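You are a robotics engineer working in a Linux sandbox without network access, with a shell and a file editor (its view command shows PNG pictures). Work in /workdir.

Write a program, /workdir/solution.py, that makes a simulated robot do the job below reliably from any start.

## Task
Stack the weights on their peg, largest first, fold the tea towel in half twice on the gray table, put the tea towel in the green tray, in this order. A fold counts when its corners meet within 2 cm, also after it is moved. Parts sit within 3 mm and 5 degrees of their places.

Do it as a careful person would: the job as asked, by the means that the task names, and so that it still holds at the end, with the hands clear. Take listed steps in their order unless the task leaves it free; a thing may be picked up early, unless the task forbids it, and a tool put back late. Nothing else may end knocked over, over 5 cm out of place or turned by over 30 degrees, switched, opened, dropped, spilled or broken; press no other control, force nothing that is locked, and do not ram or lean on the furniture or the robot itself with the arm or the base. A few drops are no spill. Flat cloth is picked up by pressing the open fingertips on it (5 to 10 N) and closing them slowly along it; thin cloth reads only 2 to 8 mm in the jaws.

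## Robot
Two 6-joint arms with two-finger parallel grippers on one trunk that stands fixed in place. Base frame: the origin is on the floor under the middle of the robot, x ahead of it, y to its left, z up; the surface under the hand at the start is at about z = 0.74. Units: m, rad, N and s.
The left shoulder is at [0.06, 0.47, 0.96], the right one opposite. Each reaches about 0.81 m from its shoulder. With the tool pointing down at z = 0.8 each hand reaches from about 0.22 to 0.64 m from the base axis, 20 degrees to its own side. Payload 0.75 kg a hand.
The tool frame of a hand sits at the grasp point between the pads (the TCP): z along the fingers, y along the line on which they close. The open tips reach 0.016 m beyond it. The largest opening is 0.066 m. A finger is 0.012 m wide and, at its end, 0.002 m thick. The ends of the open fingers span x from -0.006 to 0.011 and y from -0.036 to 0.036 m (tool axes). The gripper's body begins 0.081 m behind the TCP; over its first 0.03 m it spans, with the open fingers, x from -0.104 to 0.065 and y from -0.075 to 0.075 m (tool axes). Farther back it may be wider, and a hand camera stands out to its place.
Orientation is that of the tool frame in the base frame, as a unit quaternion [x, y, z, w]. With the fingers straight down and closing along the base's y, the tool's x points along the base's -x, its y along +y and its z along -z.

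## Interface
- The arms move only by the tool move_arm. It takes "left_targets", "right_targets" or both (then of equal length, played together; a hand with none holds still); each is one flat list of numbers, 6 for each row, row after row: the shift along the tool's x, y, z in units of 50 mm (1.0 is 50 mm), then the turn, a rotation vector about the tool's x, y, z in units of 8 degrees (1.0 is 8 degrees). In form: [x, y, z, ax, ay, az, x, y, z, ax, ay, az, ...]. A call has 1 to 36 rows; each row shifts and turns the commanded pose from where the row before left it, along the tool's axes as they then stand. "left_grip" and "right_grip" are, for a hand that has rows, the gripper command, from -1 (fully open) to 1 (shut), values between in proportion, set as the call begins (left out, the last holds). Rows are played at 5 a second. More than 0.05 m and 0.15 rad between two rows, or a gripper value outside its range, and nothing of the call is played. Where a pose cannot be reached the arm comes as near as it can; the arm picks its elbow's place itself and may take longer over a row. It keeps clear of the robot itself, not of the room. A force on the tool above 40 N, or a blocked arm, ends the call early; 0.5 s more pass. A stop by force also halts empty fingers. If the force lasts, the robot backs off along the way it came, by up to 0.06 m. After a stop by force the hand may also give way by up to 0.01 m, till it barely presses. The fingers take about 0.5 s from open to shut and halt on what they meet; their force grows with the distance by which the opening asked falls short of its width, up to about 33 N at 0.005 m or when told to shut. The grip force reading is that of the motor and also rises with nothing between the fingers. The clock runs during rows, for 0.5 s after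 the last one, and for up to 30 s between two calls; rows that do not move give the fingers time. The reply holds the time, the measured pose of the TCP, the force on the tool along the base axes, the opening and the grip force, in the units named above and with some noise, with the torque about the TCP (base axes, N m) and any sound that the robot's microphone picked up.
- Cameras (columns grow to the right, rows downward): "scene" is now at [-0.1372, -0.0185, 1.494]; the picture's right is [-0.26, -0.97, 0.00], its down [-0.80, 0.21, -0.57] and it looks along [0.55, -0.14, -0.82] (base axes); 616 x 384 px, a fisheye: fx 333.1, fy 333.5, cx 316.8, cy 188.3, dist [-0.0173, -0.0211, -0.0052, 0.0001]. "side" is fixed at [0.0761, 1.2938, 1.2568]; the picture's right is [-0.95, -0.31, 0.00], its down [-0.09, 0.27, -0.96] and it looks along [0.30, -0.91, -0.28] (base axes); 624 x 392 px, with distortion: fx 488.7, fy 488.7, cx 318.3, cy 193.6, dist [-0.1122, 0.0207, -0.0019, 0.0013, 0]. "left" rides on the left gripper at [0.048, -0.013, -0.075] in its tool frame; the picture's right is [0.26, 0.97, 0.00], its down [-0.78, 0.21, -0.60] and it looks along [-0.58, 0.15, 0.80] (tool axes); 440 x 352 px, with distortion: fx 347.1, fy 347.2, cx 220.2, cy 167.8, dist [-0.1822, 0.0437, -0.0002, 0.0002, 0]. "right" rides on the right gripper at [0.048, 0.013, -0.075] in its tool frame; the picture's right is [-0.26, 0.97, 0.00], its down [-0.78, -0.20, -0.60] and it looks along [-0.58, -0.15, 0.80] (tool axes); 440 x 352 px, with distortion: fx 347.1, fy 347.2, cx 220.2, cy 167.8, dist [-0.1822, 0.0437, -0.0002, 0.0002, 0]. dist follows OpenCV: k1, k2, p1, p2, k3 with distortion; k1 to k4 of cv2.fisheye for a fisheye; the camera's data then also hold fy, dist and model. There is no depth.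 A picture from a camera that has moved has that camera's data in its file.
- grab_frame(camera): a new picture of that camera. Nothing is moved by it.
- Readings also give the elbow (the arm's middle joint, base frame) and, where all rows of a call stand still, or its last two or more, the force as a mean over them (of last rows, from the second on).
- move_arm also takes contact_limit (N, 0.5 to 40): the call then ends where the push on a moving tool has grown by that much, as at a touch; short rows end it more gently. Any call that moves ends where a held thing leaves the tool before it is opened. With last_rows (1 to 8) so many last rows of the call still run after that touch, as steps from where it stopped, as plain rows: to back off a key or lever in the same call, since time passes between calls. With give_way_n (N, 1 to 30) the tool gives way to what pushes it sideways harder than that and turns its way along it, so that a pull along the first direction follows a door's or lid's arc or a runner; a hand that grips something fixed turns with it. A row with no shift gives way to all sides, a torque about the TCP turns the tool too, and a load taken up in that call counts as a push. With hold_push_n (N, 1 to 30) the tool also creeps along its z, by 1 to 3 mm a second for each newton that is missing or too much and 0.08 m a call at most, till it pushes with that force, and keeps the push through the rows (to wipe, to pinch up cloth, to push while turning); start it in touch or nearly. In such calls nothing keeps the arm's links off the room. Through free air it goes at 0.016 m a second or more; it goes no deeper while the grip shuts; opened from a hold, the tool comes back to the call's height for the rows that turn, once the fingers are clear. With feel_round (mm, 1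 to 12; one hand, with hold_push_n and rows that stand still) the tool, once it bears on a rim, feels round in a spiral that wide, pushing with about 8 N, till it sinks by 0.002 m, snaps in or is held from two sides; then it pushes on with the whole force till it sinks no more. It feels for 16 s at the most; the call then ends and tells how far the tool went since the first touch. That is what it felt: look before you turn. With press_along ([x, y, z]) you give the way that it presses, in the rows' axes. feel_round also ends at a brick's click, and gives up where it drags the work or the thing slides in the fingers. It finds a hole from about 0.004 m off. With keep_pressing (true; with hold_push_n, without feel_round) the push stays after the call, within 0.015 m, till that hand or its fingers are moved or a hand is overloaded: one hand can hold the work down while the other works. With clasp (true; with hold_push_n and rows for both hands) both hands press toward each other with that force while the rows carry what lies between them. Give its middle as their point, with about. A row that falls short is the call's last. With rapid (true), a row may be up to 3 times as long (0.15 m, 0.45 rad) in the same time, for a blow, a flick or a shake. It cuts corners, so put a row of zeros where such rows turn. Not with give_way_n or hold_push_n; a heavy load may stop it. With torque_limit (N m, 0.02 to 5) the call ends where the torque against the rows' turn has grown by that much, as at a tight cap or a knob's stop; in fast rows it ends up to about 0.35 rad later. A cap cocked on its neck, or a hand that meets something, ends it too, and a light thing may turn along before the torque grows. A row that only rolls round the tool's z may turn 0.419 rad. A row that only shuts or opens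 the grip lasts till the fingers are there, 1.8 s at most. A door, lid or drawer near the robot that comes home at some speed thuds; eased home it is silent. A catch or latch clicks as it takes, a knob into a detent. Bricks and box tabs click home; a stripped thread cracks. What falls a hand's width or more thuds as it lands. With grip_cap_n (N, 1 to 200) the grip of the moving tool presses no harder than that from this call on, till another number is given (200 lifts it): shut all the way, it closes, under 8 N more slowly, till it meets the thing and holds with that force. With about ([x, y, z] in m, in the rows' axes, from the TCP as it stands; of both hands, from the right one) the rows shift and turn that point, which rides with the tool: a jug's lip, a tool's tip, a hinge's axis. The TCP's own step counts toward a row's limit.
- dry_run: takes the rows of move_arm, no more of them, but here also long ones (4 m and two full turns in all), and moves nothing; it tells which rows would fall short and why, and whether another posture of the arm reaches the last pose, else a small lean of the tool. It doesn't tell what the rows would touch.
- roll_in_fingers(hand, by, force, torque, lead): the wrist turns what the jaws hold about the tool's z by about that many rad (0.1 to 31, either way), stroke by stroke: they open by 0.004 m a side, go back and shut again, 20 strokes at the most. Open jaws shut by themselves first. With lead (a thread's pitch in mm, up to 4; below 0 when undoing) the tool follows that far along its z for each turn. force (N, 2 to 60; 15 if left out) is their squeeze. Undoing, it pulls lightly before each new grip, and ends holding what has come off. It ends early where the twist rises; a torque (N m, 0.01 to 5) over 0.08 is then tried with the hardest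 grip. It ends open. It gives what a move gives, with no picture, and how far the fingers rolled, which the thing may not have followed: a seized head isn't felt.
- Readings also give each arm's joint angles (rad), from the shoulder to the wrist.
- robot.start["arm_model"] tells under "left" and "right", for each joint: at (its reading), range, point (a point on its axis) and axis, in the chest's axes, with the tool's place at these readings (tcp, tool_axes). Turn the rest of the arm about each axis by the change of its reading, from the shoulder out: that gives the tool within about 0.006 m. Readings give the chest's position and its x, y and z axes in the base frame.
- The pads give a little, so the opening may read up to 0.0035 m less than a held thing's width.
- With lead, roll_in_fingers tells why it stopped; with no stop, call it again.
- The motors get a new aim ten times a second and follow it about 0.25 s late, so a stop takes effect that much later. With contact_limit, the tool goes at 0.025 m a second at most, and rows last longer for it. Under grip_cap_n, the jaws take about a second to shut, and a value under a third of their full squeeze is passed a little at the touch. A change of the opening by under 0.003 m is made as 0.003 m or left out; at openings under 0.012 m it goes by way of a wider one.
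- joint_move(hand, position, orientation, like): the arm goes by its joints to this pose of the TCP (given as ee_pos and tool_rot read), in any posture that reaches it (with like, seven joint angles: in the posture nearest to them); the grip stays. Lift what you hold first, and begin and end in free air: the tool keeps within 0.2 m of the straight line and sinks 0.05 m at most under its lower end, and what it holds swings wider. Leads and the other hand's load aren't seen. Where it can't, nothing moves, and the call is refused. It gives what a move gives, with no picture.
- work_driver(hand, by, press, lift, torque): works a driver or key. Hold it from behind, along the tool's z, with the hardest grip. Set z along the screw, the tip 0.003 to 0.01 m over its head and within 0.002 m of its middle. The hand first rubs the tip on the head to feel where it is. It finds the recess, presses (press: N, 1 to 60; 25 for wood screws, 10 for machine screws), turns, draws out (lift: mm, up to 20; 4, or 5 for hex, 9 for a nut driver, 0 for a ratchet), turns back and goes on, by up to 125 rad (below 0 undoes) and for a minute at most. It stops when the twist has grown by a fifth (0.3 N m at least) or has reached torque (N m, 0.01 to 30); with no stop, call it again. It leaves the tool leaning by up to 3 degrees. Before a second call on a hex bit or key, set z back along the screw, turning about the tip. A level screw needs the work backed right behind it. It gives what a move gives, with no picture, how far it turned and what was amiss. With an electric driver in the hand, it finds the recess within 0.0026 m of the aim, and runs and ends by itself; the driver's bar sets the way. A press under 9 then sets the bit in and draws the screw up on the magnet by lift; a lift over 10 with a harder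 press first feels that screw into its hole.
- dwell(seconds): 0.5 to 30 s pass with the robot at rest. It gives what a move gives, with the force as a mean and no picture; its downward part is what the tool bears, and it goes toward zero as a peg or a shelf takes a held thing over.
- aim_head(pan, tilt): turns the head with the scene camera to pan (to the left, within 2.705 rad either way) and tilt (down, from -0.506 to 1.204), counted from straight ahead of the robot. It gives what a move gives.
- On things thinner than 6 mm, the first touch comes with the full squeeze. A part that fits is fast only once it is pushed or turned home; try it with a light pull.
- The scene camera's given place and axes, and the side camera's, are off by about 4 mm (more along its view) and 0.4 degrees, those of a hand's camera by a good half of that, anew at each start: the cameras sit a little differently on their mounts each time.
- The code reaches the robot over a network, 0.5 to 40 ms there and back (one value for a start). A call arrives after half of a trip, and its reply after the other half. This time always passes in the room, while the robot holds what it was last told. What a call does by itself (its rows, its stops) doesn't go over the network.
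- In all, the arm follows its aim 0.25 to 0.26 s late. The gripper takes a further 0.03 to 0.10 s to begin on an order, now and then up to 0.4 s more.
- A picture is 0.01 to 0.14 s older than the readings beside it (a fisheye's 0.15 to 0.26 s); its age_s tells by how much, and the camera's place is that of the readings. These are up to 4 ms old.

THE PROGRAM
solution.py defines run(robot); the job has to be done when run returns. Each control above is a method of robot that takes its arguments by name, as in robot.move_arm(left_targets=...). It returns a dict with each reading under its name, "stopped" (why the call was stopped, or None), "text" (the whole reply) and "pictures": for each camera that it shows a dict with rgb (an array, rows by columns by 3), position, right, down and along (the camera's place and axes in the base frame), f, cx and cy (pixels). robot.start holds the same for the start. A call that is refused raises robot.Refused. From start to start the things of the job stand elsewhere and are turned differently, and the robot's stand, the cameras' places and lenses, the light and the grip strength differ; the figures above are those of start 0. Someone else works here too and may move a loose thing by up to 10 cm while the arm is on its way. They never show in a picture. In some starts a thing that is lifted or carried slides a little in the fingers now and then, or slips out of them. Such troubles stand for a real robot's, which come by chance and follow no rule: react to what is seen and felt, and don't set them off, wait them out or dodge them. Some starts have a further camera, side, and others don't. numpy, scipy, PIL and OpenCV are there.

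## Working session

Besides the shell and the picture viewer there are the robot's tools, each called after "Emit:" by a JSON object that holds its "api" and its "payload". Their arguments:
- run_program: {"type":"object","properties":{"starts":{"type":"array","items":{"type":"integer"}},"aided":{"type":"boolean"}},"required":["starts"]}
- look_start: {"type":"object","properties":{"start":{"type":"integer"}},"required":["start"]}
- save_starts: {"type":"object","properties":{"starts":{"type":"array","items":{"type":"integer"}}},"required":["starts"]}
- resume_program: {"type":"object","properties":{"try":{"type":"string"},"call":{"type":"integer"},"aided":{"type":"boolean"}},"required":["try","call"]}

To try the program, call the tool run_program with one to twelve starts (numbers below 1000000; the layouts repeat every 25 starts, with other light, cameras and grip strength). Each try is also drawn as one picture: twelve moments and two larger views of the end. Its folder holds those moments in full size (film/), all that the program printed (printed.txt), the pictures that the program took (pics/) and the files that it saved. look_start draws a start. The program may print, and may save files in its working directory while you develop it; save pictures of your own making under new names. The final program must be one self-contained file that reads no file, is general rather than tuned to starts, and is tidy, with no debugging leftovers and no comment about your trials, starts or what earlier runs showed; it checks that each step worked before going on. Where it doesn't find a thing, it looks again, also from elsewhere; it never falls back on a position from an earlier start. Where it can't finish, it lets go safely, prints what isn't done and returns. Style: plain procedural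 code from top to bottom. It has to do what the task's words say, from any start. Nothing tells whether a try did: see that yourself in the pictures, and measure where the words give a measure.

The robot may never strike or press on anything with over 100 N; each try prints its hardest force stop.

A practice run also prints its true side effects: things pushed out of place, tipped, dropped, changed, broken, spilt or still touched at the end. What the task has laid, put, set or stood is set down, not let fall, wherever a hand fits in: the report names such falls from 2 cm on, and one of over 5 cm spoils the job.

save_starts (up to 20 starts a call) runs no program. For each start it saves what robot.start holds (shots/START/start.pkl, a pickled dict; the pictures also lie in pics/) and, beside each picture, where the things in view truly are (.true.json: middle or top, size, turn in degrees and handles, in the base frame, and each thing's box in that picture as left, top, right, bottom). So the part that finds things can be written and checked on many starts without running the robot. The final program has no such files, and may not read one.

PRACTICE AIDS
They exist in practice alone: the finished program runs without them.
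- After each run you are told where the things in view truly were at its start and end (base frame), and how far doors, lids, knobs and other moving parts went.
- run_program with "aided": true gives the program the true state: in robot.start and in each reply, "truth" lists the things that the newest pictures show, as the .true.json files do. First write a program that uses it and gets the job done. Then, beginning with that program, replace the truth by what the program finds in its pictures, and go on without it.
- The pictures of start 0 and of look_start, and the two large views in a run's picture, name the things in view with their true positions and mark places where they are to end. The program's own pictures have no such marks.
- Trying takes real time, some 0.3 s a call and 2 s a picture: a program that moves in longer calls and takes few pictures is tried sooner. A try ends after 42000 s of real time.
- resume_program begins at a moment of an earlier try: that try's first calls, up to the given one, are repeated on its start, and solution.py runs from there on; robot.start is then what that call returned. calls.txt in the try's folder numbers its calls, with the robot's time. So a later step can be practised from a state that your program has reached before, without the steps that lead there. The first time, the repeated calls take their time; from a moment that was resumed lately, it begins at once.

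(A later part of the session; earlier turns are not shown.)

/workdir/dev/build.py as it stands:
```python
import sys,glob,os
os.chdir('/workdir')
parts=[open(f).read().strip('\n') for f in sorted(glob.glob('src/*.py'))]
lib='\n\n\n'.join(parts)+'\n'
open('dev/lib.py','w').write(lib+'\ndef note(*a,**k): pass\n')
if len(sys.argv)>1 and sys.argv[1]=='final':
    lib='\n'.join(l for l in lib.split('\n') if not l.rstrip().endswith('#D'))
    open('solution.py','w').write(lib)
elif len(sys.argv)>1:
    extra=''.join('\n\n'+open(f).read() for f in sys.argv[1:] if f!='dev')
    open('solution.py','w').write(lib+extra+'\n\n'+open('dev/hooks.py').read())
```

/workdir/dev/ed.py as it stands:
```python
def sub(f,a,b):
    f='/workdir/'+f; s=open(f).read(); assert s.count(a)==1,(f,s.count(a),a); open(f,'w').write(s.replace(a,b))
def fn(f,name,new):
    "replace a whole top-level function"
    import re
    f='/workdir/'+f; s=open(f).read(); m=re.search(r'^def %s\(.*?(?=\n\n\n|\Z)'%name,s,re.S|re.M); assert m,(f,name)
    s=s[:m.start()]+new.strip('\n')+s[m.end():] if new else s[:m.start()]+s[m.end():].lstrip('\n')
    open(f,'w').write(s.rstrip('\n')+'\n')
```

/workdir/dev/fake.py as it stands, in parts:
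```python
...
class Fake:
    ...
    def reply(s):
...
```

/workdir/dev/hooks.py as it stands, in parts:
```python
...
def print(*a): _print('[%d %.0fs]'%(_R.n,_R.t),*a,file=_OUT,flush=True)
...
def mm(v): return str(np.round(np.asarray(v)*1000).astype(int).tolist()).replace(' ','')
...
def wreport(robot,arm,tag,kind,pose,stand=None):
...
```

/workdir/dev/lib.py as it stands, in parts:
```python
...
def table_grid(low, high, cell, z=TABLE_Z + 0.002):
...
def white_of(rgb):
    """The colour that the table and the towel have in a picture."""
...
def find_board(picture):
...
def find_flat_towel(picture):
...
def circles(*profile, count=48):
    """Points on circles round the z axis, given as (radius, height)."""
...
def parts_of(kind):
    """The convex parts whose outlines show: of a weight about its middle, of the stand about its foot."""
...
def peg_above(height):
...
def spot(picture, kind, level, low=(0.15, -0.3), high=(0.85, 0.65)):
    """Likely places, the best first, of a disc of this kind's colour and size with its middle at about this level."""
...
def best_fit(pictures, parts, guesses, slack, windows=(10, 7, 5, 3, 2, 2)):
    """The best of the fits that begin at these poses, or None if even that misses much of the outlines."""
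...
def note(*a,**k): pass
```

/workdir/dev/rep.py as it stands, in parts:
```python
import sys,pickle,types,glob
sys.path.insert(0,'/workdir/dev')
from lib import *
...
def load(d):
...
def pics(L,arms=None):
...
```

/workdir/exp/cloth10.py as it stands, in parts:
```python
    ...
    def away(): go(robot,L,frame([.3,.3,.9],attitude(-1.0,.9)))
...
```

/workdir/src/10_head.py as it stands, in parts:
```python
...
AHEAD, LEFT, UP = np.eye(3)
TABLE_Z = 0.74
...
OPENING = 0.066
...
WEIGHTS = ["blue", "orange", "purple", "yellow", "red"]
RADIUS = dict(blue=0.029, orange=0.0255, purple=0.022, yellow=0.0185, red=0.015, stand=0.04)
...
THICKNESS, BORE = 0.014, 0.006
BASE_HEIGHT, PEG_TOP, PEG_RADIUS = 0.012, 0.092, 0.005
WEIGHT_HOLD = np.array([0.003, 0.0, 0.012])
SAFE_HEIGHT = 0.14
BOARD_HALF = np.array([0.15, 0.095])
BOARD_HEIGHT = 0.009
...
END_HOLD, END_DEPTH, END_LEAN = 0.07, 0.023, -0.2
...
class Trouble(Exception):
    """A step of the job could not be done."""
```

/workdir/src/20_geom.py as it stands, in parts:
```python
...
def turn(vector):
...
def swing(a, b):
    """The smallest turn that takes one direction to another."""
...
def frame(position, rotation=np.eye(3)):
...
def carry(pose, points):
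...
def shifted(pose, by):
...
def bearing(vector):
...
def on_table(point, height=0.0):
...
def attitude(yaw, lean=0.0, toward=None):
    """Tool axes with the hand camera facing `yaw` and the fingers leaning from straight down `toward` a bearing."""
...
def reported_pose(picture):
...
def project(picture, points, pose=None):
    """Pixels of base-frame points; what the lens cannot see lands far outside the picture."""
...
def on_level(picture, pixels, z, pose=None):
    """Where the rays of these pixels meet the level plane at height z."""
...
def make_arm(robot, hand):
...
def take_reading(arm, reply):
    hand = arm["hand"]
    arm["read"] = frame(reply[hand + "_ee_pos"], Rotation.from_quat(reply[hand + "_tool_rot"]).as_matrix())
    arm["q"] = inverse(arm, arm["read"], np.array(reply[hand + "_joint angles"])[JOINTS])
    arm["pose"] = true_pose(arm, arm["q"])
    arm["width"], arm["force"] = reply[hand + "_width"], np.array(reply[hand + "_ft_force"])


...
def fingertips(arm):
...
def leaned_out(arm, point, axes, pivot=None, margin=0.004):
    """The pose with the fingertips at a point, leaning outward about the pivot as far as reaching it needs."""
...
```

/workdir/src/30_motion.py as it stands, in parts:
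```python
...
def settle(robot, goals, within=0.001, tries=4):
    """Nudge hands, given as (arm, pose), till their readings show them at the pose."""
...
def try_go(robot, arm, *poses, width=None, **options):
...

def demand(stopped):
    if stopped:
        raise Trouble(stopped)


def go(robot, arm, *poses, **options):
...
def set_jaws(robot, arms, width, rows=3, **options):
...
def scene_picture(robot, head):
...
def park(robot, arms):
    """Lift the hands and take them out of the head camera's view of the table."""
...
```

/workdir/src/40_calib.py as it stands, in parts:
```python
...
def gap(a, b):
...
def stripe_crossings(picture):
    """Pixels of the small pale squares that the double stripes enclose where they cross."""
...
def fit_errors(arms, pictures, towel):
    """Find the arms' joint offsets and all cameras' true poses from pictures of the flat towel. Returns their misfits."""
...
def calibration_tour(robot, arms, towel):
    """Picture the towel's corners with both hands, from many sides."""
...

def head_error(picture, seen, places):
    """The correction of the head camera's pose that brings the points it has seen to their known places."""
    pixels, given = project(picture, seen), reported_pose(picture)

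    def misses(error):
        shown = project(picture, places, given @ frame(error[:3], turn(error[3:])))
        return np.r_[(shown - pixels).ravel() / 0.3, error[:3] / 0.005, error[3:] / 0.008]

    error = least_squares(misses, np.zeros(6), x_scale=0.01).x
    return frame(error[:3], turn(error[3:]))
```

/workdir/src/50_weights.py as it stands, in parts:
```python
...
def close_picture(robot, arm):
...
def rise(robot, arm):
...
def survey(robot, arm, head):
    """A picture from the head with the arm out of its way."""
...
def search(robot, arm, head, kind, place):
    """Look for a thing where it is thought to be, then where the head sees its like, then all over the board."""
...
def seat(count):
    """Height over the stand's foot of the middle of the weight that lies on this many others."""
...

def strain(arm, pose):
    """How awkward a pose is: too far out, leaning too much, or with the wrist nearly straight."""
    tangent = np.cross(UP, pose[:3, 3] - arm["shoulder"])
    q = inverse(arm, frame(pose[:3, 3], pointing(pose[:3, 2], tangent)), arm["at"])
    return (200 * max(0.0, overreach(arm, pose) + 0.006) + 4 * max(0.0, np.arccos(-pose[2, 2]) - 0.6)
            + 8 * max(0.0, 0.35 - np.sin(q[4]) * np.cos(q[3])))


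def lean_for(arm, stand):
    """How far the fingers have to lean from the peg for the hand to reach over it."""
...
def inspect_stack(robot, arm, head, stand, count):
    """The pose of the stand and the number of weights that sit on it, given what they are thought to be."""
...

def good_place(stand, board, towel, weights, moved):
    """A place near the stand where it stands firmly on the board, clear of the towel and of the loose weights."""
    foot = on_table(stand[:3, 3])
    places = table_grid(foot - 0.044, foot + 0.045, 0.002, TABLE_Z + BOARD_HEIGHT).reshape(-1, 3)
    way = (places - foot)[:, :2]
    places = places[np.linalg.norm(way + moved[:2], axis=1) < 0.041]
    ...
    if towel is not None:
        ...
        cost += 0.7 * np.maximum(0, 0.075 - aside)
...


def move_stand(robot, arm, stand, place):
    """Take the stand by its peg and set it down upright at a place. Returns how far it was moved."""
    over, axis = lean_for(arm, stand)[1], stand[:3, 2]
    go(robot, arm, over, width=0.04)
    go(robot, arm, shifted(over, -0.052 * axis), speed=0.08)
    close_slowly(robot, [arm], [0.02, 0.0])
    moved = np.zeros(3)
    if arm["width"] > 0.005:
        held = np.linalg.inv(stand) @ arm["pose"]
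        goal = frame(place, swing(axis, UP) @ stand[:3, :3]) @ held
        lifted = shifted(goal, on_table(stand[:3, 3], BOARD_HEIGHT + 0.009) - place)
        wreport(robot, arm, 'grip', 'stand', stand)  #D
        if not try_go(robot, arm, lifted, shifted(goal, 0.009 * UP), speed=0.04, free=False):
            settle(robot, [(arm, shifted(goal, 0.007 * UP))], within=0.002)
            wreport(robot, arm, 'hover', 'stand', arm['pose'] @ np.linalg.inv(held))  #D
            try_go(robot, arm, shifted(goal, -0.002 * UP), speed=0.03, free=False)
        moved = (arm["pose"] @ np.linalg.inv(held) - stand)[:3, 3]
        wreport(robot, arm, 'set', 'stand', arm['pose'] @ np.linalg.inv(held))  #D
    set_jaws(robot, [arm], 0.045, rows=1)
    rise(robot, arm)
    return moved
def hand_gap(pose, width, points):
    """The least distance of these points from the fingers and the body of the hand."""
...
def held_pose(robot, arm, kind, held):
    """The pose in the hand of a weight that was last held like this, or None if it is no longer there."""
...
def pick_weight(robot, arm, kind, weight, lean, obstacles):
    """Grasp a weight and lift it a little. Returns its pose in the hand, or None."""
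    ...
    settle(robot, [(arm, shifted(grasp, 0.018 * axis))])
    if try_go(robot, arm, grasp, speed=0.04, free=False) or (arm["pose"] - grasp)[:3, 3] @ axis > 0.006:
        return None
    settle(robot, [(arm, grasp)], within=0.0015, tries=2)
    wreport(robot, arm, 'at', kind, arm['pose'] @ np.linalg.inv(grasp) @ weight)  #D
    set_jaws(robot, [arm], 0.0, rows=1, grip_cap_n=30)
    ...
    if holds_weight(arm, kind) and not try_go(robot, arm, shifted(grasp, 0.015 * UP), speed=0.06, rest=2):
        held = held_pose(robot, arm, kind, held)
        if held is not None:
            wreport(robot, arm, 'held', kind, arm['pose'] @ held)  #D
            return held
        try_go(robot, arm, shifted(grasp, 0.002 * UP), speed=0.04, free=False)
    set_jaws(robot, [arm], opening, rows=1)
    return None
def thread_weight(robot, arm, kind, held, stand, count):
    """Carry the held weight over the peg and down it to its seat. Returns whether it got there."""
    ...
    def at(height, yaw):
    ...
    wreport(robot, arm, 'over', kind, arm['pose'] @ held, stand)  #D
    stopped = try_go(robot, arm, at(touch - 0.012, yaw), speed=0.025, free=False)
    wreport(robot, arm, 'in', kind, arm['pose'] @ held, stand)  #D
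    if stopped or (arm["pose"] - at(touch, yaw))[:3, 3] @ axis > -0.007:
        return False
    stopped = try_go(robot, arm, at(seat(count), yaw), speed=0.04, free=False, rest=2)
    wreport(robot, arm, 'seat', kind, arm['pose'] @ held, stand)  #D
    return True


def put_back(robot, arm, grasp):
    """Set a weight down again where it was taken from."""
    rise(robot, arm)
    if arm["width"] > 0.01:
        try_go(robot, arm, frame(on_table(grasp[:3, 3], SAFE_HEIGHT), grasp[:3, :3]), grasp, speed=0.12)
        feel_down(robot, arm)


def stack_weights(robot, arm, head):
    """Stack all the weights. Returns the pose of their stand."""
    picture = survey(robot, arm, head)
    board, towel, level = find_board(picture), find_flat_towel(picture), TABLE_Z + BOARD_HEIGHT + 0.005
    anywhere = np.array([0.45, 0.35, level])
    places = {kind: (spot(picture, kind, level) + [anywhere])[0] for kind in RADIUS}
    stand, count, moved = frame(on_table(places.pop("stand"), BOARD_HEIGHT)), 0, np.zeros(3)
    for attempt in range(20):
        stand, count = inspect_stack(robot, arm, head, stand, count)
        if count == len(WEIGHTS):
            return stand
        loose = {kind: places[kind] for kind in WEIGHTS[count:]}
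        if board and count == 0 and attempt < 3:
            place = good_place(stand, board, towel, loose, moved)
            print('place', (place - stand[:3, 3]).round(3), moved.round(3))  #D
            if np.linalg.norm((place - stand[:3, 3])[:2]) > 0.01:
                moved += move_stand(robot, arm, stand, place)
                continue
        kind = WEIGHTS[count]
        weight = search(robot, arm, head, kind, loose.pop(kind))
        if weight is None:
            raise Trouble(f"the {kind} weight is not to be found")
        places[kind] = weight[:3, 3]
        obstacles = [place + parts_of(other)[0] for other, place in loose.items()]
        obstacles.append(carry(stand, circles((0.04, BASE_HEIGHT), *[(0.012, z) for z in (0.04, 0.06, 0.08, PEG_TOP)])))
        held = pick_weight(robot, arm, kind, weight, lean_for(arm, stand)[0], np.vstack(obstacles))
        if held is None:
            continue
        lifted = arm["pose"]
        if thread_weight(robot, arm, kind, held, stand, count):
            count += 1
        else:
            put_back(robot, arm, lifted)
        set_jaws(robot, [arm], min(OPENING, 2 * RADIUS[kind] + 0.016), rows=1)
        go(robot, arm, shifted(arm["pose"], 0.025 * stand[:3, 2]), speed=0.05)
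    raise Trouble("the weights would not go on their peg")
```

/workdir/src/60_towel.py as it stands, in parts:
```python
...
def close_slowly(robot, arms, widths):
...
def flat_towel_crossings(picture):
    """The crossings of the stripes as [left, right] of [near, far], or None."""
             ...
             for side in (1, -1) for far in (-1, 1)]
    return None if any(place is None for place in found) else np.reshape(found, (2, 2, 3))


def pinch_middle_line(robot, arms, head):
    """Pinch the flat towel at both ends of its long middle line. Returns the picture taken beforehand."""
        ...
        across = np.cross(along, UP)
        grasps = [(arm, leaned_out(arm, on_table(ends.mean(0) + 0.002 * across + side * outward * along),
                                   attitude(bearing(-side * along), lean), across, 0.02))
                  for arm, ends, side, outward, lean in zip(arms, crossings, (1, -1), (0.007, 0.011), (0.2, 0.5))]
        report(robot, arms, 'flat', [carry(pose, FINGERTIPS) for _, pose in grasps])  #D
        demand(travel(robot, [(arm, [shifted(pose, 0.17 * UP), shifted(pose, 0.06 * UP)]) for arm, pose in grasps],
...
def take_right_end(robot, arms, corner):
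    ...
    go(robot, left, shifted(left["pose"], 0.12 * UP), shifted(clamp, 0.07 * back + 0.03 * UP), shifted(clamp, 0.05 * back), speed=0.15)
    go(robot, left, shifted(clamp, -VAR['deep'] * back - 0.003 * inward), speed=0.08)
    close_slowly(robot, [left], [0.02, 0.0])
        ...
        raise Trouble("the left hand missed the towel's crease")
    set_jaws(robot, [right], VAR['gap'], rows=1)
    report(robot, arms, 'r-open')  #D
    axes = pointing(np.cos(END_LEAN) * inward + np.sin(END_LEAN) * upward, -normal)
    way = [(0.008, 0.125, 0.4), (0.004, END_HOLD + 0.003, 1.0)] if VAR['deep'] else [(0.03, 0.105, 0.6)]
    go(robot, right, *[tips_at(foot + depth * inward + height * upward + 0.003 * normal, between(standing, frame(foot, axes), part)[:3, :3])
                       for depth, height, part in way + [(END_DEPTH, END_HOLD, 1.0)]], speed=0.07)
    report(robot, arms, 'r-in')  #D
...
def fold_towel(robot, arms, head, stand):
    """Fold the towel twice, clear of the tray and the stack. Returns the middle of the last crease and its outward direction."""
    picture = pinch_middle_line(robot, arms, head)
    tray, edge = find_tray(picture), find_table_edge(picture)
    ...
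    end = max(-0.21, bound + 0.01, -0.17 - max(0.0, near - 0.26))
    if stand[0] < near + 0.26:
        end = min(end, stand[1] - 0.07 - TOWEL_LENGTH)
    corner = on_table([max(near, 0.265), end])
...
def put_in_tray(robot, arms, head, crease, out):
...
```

```bash
cd /workdir; git init -q 2>/dev/null; mkdir -p bak; cp -r src bak/src_before029; cd dev; cat > /tmp/e1.py <<'EOF'
import sys; sys.path.insert(0,'/workdir/dev')
from ed import *
sub('src/10_head.py','[0.003, 0.0, 0.012])','[0.003, 0.0, 0.0113])')
sub('src/20_geom.py','''    arm["width"], arm["force"] = reply[hand + "_width"], np.array(reply[hand + "_ft_force"])
''','''    arm["width"], arm["squeeze"] = reply[hand + "_width"], reply[hand + "_grasp_force"]
    arm["force"] = np.array(reply[hand + "_ft_force"])
''')
sub('src/30_motion.py','''def demand(stopped):''','''def ease_down(robot, arm, pose):
    """Lower the hand gently to a pose or onto what is in its way. Returns how far above the pose it has stayed."""
    for _ in range(3):
        height = arm["pose"][2, 3]
        if not try_go(robot, arm, pose, speed=0.025, free=False, contact_limit=16) or height - arm["pose"][2, 3] < 0.002:
            break
    return arm["pose"][2, 3] - pose[2, 3]


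def demand(stopped):''')
W='src/50_weights.py'
sub(W,'''def strain(arm, pose):''','''def stack_points(stand, count):
    """Points that bound the stand with this many weights on it."""
    weights = [(RADIUS[kind], seat(k) + THICKNESS / 2) for k, kind in enumerate(WEIGHTS[:count])]
    return carry(stand, circles((RADIUS["stand"], BASE_HEIGHT), *weights, *[(0.012, z) for z in (0.04, 0.06, 0.08, PEG_TOP)]))


def strain(arm, pose):''')
fn(W,'good_place','''
def good_place(stand, home, board, towel, weights):
    """A place near the stand's home where it stands firmly on the board, clear of the towel and of the loose weights."""
    places = table_grid(home - 0.04, home + 0.041, 0.002, TABLE_Z + BOARD_HEIGHT).reshape(-1, 3)
    places = places[np.linalg.norm((places - home)[:, :2], axis=1) < 0.041]
    inside = (BOARD_HALF - np.abs((places - board["middle"]) @ np.c_[board["axis"], np.cross(UP, board["axis"])])).min(1)
    cost = 0.2 * np.linalg.norm((places - stand[:3, 3])[:, :2], axis=1)
    cost += 5 * np.maximum(0, 0.014 - inside) + np.maximum(0, 0.024 - inside)
    if towel is not None:
        aside = (np.abs((places - towel["middle"]) @ towel["axes"].T) - towel["half"]).max(1)
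        cost += 0.7 * np.maximum(0, 0.075 - aside)
    for kind, place in weights.items():
        free = np.linalg.norm((places - place)[:, :2], axis=1) - RADIUS[kind] - RADIUS["stand"]
        cost += 10 * np.maximum(0, 0.014 - free)
    return places[cost.argmin()]
''')
fn(W,'move_stand','''
def move_stand(robot, arm, stand, place):
    """Take the stand by its peg and set it down upright at a place."""
    over, axis = lean_for(arm, stand)[1], stand[:3, 2]
    go(robot, arm, over, width=0.04)
    go(robot, arm, shifted(over, -0.052 * axis), speed=0.08)
    close_slowly(robot, [arm], [0.02, 0.0])
    if arm["width"] > 0.005:
        held = np.linalg.inv(stand) @ arm["pose"]
        goal = frame(place, swing(axis, UP) @ stand[:3, :3]) @ held
        lifted = shifted(goal, on_table(stand[:3, 3], BOARD_HEIGHT + 0.009) - place)
        wreport(robot, arm, 'grip', 'stand', stand)  #D
        if not try_go(robot, arm, lifted, shifted(goal, 0.009 * UP), speed=0.04, free=False):
            settle(robot, [(arm, shifted(goal, 0.007 * UP))], within=0.002)
            try_go(robot, arm, shifted(goal, -0.002 * UP), speed=0.025, free=False)
        wreport(robot, arm, 'set', 'stand', arm['pose'] @ np.linalg.inv(held))  #D
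    set_jaws(robot, [arm], 0.045, rows=1)
    rise(robot, arm)
''')
sub(W,'''    if try_go(robot, arm, grasp, speed=0.04, free=False) or (arm["pose"] - grasp)[:3, 3] @ axis > 0.006:
        return None
    settle(robot, [(arm, grasp)], within=0.0015, tries=2)
''','''    if ease_down(robot, arm, grasp) > 0.005:
        return None
    if arm["way"].any():
        settle(robot, [(arm, grasp)], within=0.0015, tries=2)
''')
sub(W,'''        held = held_pose(robot, arm, kind, held)
        if held is not None:
            wreport(robot, arm, 'held', kind, arm['pose'] @ held)  #D
            return held
        try_go(robot, arm, shifted(grasp, 0.002 * UP), speed=0.04, free=False)
''','''        grasped, held = held, held_pose(robot, arm, kind, held)
        held is None or wreport(robot, arm, 'held', kind, arm['pose'] @ held)  #D
        if held is not None and np.linalg.norm(held[:3, 3] - grasped[:3, 3]) < 0.0045:
            return held
        ease_down(robot, arm, grasp if held is None else frame(weight[:3, 3] - axes @ held[:3, 3], axes))
''')
sub(W,'''    stopped = try_go(robot, arm, at(touch - 0.012, yaw), speed=0.025, free=False)
    wreport(robot, arm, 'in', kind, arm['pose'] @ held, stand)  #D
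    if stopped or (arm["pose"] - at(touch, yaw))[:3, 3] @ axis > -0.007:
        return False
    stopped = try_go(robot, arm, at(seat(count), yaw), speed=0.04, free=False, rest=2)
    wreport(robot, arm, 'seat', kind, arm['pose'] @ held, stand)  #D
    return True
''','''    if ease_down(robot, arm, at(touch - 0.012, yaw)) > 0.005:
        return False
    wreport(robot, arm, 'in', kind, arm['pose'] @ held, stand)  #D
    lack = ease_down(robot, arm, at(seat(count), yaw))
    wreport(robot, arm, 'seat', kind, arm['pose'] @ held, stand)  #D
    tip = peg_above(min(seat(count + 1) + lack, PEG_TOP - 0.008))
    if best_fit([close_picture(robot, arm)], [tip], [stand], [0.003, 0.003, 0.003, 0.04, 0.04], (16, 10, 6, 4, 4)) is not None:
        return True
    print('PEG NOT SEEN')  #D
    return ease_down(robot, arm, at(seat(count) - 0.012, yaw)) > 0.005
''')
fn(W,'put_back','''
def put_back(robot, arm, grasp):
    """Set a weight down again where it was taken from."""
    rise(robot, arm)
    if arm["width"] > 0.01:
        try_go(robot, arm, frame(on_table(grasp[:3, 3], SAFE_HEIGHT), grasp[:3, :3]), shifted(grasp, 0.02 * UP), speed=0.12)
        ease_down(robot, arm, grasp)
''')
fn(W,'stack_weights','''
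def stack_weights(robot, arm, head):
    """Stack all the weights. Returns the pose of their stand."""
    picture = survey(robot, arm, head)
    board, towel, level = find_board(picture), find_flat_towel(picture), TABLE_Z + BOARD_HEIGHT + 0.005
    anywhere = np.array([0.45, 0.35, level])
    places = {kind: (spot(picture, kind, level) + [anywhere])[0] for kind in RADIUS}
    stand, count = inspect_stack(robot, arm, head, frame(on_table(places.pop("stand"), BOARD_HEIGHT)), 0)
    home = carry(stand, PEG_TOP / 2 * UP)
    for _ in range(3 if board else 0):
        place = good_place(stand, home, board, towel, places)
        print('place', (place - stand[:3, 3]).round(3), (place - home).round(3))  #D
        if not 0.01 < np.linalg.norm((place - stand[:3, 3])[:2]) < 0.055:
            break
        move_stand(robot, arm, stand, place)
        stand, count = inspect_stack(robot, arm, head, frame(place), 0)
    for _ in range(25):
        kind = WEIGHTS[count]
        weight = search(robot, arm, head, kind, places[kind])
        if weight is None:
            raise Trouble(f"the {kind} weight is not to be found")
        places[kind] = weight[:3, 3]
        obstacles = [stack_points(stand, count)] + [places[other] + parts_of(other)[0] for other in WEIGHTS[count + 1:]]
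        held = pick_weight(robot, arm, kind, weight, lean_for(arm, stand)[0], np.vstack(obstacles))
        if held is not None:
            grasp = frame(weight[:3, 3] - arm["pose"][:3, :3] @ held[:3, 3], arm["pose"][:3, :3])
            if thread_weight(robot, arm, kind, held, stand, count):
                count += 1
            else:
                put_back(robot, arm, grasp)
            set_jaws(robot, [arm], min(OPENING, 2 * RADIUS[kind] + 0.016), rows=1)
            go(robot, arm, shifted(arm["pose"], 0.025 * stand[:3, 2]), speed=0.05)
        stand, count = inspect_stack(robot, arm, head, stand, count)
        if count == len(WEIGHTS):
            return stand
    raise Trouble("the weights would not go on their peg")
''')
T='src/60_towel.py'
sub(T,"shifted(clamp, -VAR['deep'] * back - 0.003 * inward)","shifted(clamp, -0.003 * inward)")
sub(T,"VAR['gap']","0.016")
sub(T,"""    way = [(0.008, 0.125, 0.4), (0.004, END_HOLD + 0.003, 1.0)] if VAR['deep'] else [(0.03, 0.105, 0.6)]
""","")
sub(T,"in way + [(END_DEPTH, END_HOLD, 1.0)]]","in ((0.03, 0.105, 0.6), (END_DEPTH, END_HOLD, 1.0))]")
sub(T,'''    return None if any(place is None for place in found) else np.reshape(found, (2, 2, 3))
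''','''    hidden = [k for k, place in enumerate(found) if place is None]
    if len(hidden) > 1:
        return None
    for k in hidden:
        found[k] = found[k ^ 1] + found[k ^ 2] - found[k ^ 3]
    return np.reshape(found, (2, 2, 3))
''')
sub(T,"def pinch_middle_line(robot, arms, head):","def pinch_middle_line(robot, arms, head, stack):")
sub(T,'''        grasps = [(arm, leaned_out(arm, on_table(ends.mean(0) + 0.002 * across + side * outward * along),
                                   attitude(bearing(-side * along), lean), across, 0.02))
                  for arm, ends, side, outward, lean in zip(arms, crossings, (1, -1), (0.007, 0.011), (0.2, 0.5))]
''','''        grasps = []
        for arm, ends, side, outward, lean in zip(arms, crossings, (1, -1), (0.007, 0.011), (0.2, 0.5)):
            point = on_table(ends.mean(0) + 0.002 * across + side * outward * along)
            poses = [leaned_out(arm, point, attitude(bearing(-side * along), lean - less), across, 0.02) for less in np.arange(0, 0.55, 0.1)]
            grasps.append((arm, max(poses, key=lambda pose: min(hand_gap(pose, opening, stack), 0.01))))
            print('gaps', mm([hand_gap(pose, opening, stack) for pose in poses]))  #D
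''')
sub(T,"picture = pinch_middle_line(robot, arms, head)","picture = pinch_middle_line(robot, arms, head, stack_points(stand, len(WEIGHTS)))")
sub(T,'''    if stand[0] < near + 0.26:
        end = min(end, stand[1] - 0.07''','''    if stand[0, 3] < near + 0.26:
        end = min(end, stand[1, 3] - 0.07''')
C='src/40_calib.py'
fn(C,'head_error','''
def head_error(picture, views):
    """The correction of the head camera's pose that makes it see the stripes cross where the hand cameras saw them."""
    sightings = np.array([on_level(view, pixel, TABLE_Z + 0.002)[0] for view in views for pixel in stripe_crossings(view)])
    pixels, places = [], []
    for crossing in picture["crossings"]:
        near = np.linalg.norm(sightings - on_level(picture, crossing, TABLE_Z + 0.002), axis=1) < 0.012
        if near.any():
            pixels.append(crossing)
            places.append(np.median(sightings[near], axis=0))
    print('head', len(places), mm(on_level(picture, pixels, TABLE_Z + 0.002) - places))  #D

    def misses(error):
        shown = project(picture, np.reshape(places, (-1, 3)), picture["pose"] @ frame(error[:3], turn(error[3:])))
        return np.r_[(shown.ravel() - np.ravel(pixels)) / 0.3, error[:3] / 0.005, error[3:] / 0.008]

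    error = least_squares(misses, np.zeros(6), x_scale=0.01).x
    return np.linalg.inv(reported_pose(picture)) @ picture["pose"] @ frame(error[:3], turn(error[3:]))


def calibrate(robot, arms):
    """Measure the errors of arms and cameras on the flat towel. Returns the correction of the head camera's pose."""
    for pan, tilt in ((0.0, 0.88), (0.0, 0.88), (0.12, 0.84), (-0.12, 0.92)):
        robot.aim_head(pan=pan, tilt=tilt)
        park(robot, arms)
        before = scene_picture(robot, np.eye(4))
        towel, crossings = find_flat_towel(before), flat_towel_crossings(before)
        if crossings is None:
            continue
        views = calibration_tour(robot, arms, towel)
        park(robot, arms)
        after = flat_towel_crossings(scene_picture(robot, np.eye(4)))
        if after is None or np.median(np.linalg.norm(after - crossings, axis=2)) > 0.004:
            continue
        misfit = fit_errors(arms, [before] + views, towel)
        print('misfit', misfit.round(2))  #D
        if np.median(misfit) < 0.5:
            for arm in arms:
                arm["white"] = np.median([white_of(view["rgb"]) for view in views if view["hand"] == arm["hand"]], axis=0)
            before["crossings"] = project(dict(before, pose=reported_pose(before)), crossings.reshape(4, 3))
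            return head_error(before, views)
    raise Trouble("the flat tea towel is not to be seen")
''')
open('/workdir/src/70_main.py','w').write('''# ---------------------------------------------------------------- the job

def let_go(robot, arms):
    """Set down whatever the hands hold and take them away."""
    for arm in arms:
        if arm["squeeze"] > 3 and arm["width"] > 0.0008:
            ease_down(robot, arm, shifted(arm["pose"], on_table(fingertips(arm), 0.01) - fingertips(arm)))
            set_jaws(robot, [arm], min(OPENING, arm["width"] + 0.02))
    park(robot, arms)


def run(robot):
    arms = [make_arm(robot, hand) for hand in ("left", "right")]
    undone = ["stacking the weights", "folding the tea towel", "putting the tea towel in the tray"]
    try:
        head = calibrate(robot, arms)
        note('cal', arms=arms, head=head)  #D
        stand = stack_weights(robot, arms[0], head)
        note('stand', stand=stand)  #D
        undone.pop(0)
        crease, out = fold_towel(robot, arms, head, stand)
        undone.pop(0)
        put_in_tray(robot, arms, head, crease, out)
        print("The weights are stacked and the folded tea towel lies in the tray.")
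    except (Trouble, robot.Refused) as trouble:
        print(f"Not done: {', '.join(undone)} ({trouble}).")
        let_go(robot, arms)
''')
EOF
python3 /tmp/e1.py; python3 build.py dev; cat rep.py kn.py; cat t_cal.py
```

```text
import sys,pickle,types,glob
sys.path.insert(0,'/workdir/dev')
from lib import *
import lib
from mont import mont
np.set_printoptions(suppress=True,linewidth=200,precision=4)
def load(d):
    L=pickle.load(open(f'/workdir/runs/{d}/log.pkl','rb')); return L
def pics(L,arms=None):
    rob=types.SimpleNamespace(start=L[0][2])
    arms=arms or [make_arm(rob,h) for h in('left','right')]
    out=[];T={t['name']:t for t in L[0][2].get('truth',[])};c=0
    for n,kw,r in L[1:]:
        if n=='note': continue
        c+=1
        T={**T,**{t['name']:t for t in r.get('truth',[])}}
        if 'left_ee_pos' in r: last=r
        if n=='grab_frame':
            rob.grab_frame=lambda camera:r
            if kw['camera'] in('scene','side'):
                p=dict(r['pictures'][kw['camera']]); p['pose']=reported_pose(p); p['hand']=kw['camera']
            else:
                a=arms[kw['camera']=='right']; take_reading(a,last); p=hand_picture(rob,a)
            p['T']=T; p['call']=c; out.append(p)
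    return arms,out
def bgr(p): return cv2.cvtColor(p['rgb'] if isinstance(p,dict) else p,cv2.COLOR_RGB2BGR)
def dots(im,px,col=(0,255,0),s=1,r=12):
    for a in np.reshape(px,(-1,2)):
        if np.abs(a).max()<2000: cv2.circle(im,tuple((((a+.5)*s-.5)*16).astype(int)),r,col,-1,cv2.LINE_AA,4)
from rep import *
exec(open('/workdir/exp/known.py').read())
GAUGE={0:(2,-2.7),2:(-1.6,-.7),5:(9.6,-3.9),7:(1.4,0),8:(1.9,-.3),9:(-.2,-3.9),10:(-6.4,-.5),13:(0,-1.5),15:(.3,-2.9),24:(-.8,-2.1)}
def kpics(r):
    L=load(r); rob=types.SimpleNamespace(start=L[0][2]); arms=[make_arm(rob,h) for h in('left','right')]
    s,SP=known_start(rob,arms); arms,P=pics(L,arms)
    for p in P:
        if p['hand']=='scene': p['pose']=SP
    return arms,P,np.r_[GAUGE[s],0]/1000
import sys,time; sys.path.insert(0,'dev')
from rep import *
ims=[];FT=[];ER={}
for s in (0,2,5,7,8,9,10,13,15,24):
    L=load(f'007_start{s}'); arms,P=pics(L); P=P[:23]
    C=np.array(P[0]['T']['tea towel']['corners']); lo,hi=C.min(0)-.02,C.max(0)+.02
    t=time.time(); mis=fit_errors(arms,P,find_flat_towel(P[0])); print(s,round(time.time()-t),'misfit',mis[0].round(2),mis[1:].max().round(2),'scene',(gap(P[0]['pose'],reported_pose(P[0]))*1000).round(0),'tray',((find_tray(P[0])['middle']-P[0]['T']['linen tray']['top'])*1000).round(1)[:2],'towel',((find_flat_towel(P[0])['middle']-C.mean(0))*1000).round(1)[:2])
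    E=np.concatenate([a['errors'] for a in arms]); ER[s]=(E,P[0]['pose'])
    for a in arms:
        e=a['errors']
        G=np.array([gap(p['pose'],expected_pose(p,arms,E)) for p in P if p['hand']==a['hand']])
        D=np.array([(true_pose(a,p['q'])-forward(a,p['q'])[0])[:3,3] for p in P if p['hand']==a['hand']])
        print('  ',np.degrees(e[:6]).round(1),(e[6:9]*1e3).round(1),np.degrees(e[9:]).round(2),'rms %.2f %.2f'%(G[:,:3].std()*1e3,np.degrees(G[:,3:].std())),(D.mean(0)*1e3).round(1)); FT.append(e[6:9])
print(np.mean(FT,0),np.std(FT,0),np.mean(FT[::2],0))
pickle.dump(ER,open('dev/cal007.pkl','wb'))
```

```bash
cd /workdir/dev; cat > /tmp/e2.py <<'EOF'
import sys; sys.path.insert(0,'/workdir/dev')
from ed import *
C='src/40_calib.py'
sub(C,'def head_error(picture, views):','def head_error(picture, crossings, views):')
sub(C,'for crossing in picture["crossings"]:','for crossing in crossings:')
sub(C,'''            before["crossings"] = project(dict(before, pose=reported_pose(before)), crossings.reshape(4, 3))
            return head_error(before, views)
''','''            return head_error(before, project(before, crossings.reshape(4, 3), reported_pose(before)), views)
''')
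EOF
python3 /tmp/e2.py; python3 build.py dev; cat > /tmp/t.py <<'EOF'
import sys,time; sys.path.insert(0,'/workdir/dev')
from kn import *
lib.mm=lambda v: str(np.round(np.asarray(v)*1000).astype(int).tolist()).replace(' ','')
lib.print=lambda *a: print(*a) if a[0] in('head',) else None
for s in (2,8,15):
    L=load(f'007_start{s}'); arms,P=pics(L); P=P[:23]; t=time.time()
    cr=flat_towel_crossings(P[0]); mis=fit_errors(arms,P,find_flat_towel(P[0])); print(s,mis.round(2))
    h=head_error(P[0],project(P[0],cr.reshape(4,3),reported_pose(P[0])),P[1:]); print((gap(h,np.eye(4))*1000).round(1),time.time()-t)
print([k for k in L[0][2] if 'grasp' in k])
EOF
python3 /tmp/t.py
```

```text
2 [0.78 0.09 0.11 0.18 0.16 0.12 0.12 0.11 0.08 0.15 0.12 0.12 0.12 0.1  0.12 0.13 0.14 0.13 0.2  0.13 0.13 0.06 0.07]
head 4 [[-3,-2,0],[-1,-3,0],[-4,-2,0],[-2,-4,0]]
[  1.8   8.9  -3.1 -11.7  -0.6   6.6] 7.042562961578369
8 [0.75 0.13 0.12 0.16 0.14 0.32 0.25 0.1  0.1  0.12 0.1  0.14 0.16 0.15 0.16 0.13 0.14 0.26 0.19 0.19 0.2  0.1  0.11]
head 4 [[3,-3,0],[3,-2,0],[2,-3,0],[0,-3,0]]
[-7.2  0.5 -6.7  2.8  0.5  3.1] 6.839555978775024
15 [0.79 0.12 0.24 0.14 0.13 0.17 0.47 0.13 0.11 0.1  0.13 0.17 0.16 0.19 0.16 0.17 0.12 0.24 0.19 0.23 0.18 0.14 0.07]
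head 4 [[2,2,0],[4,3,0],[2,2,0],[4,2,0]]
[ 6.3  3.5  1.2  5.7 -0.7  4. ] 7.969258546829224
['left_grasp_force', 'right_grasp_force']
```

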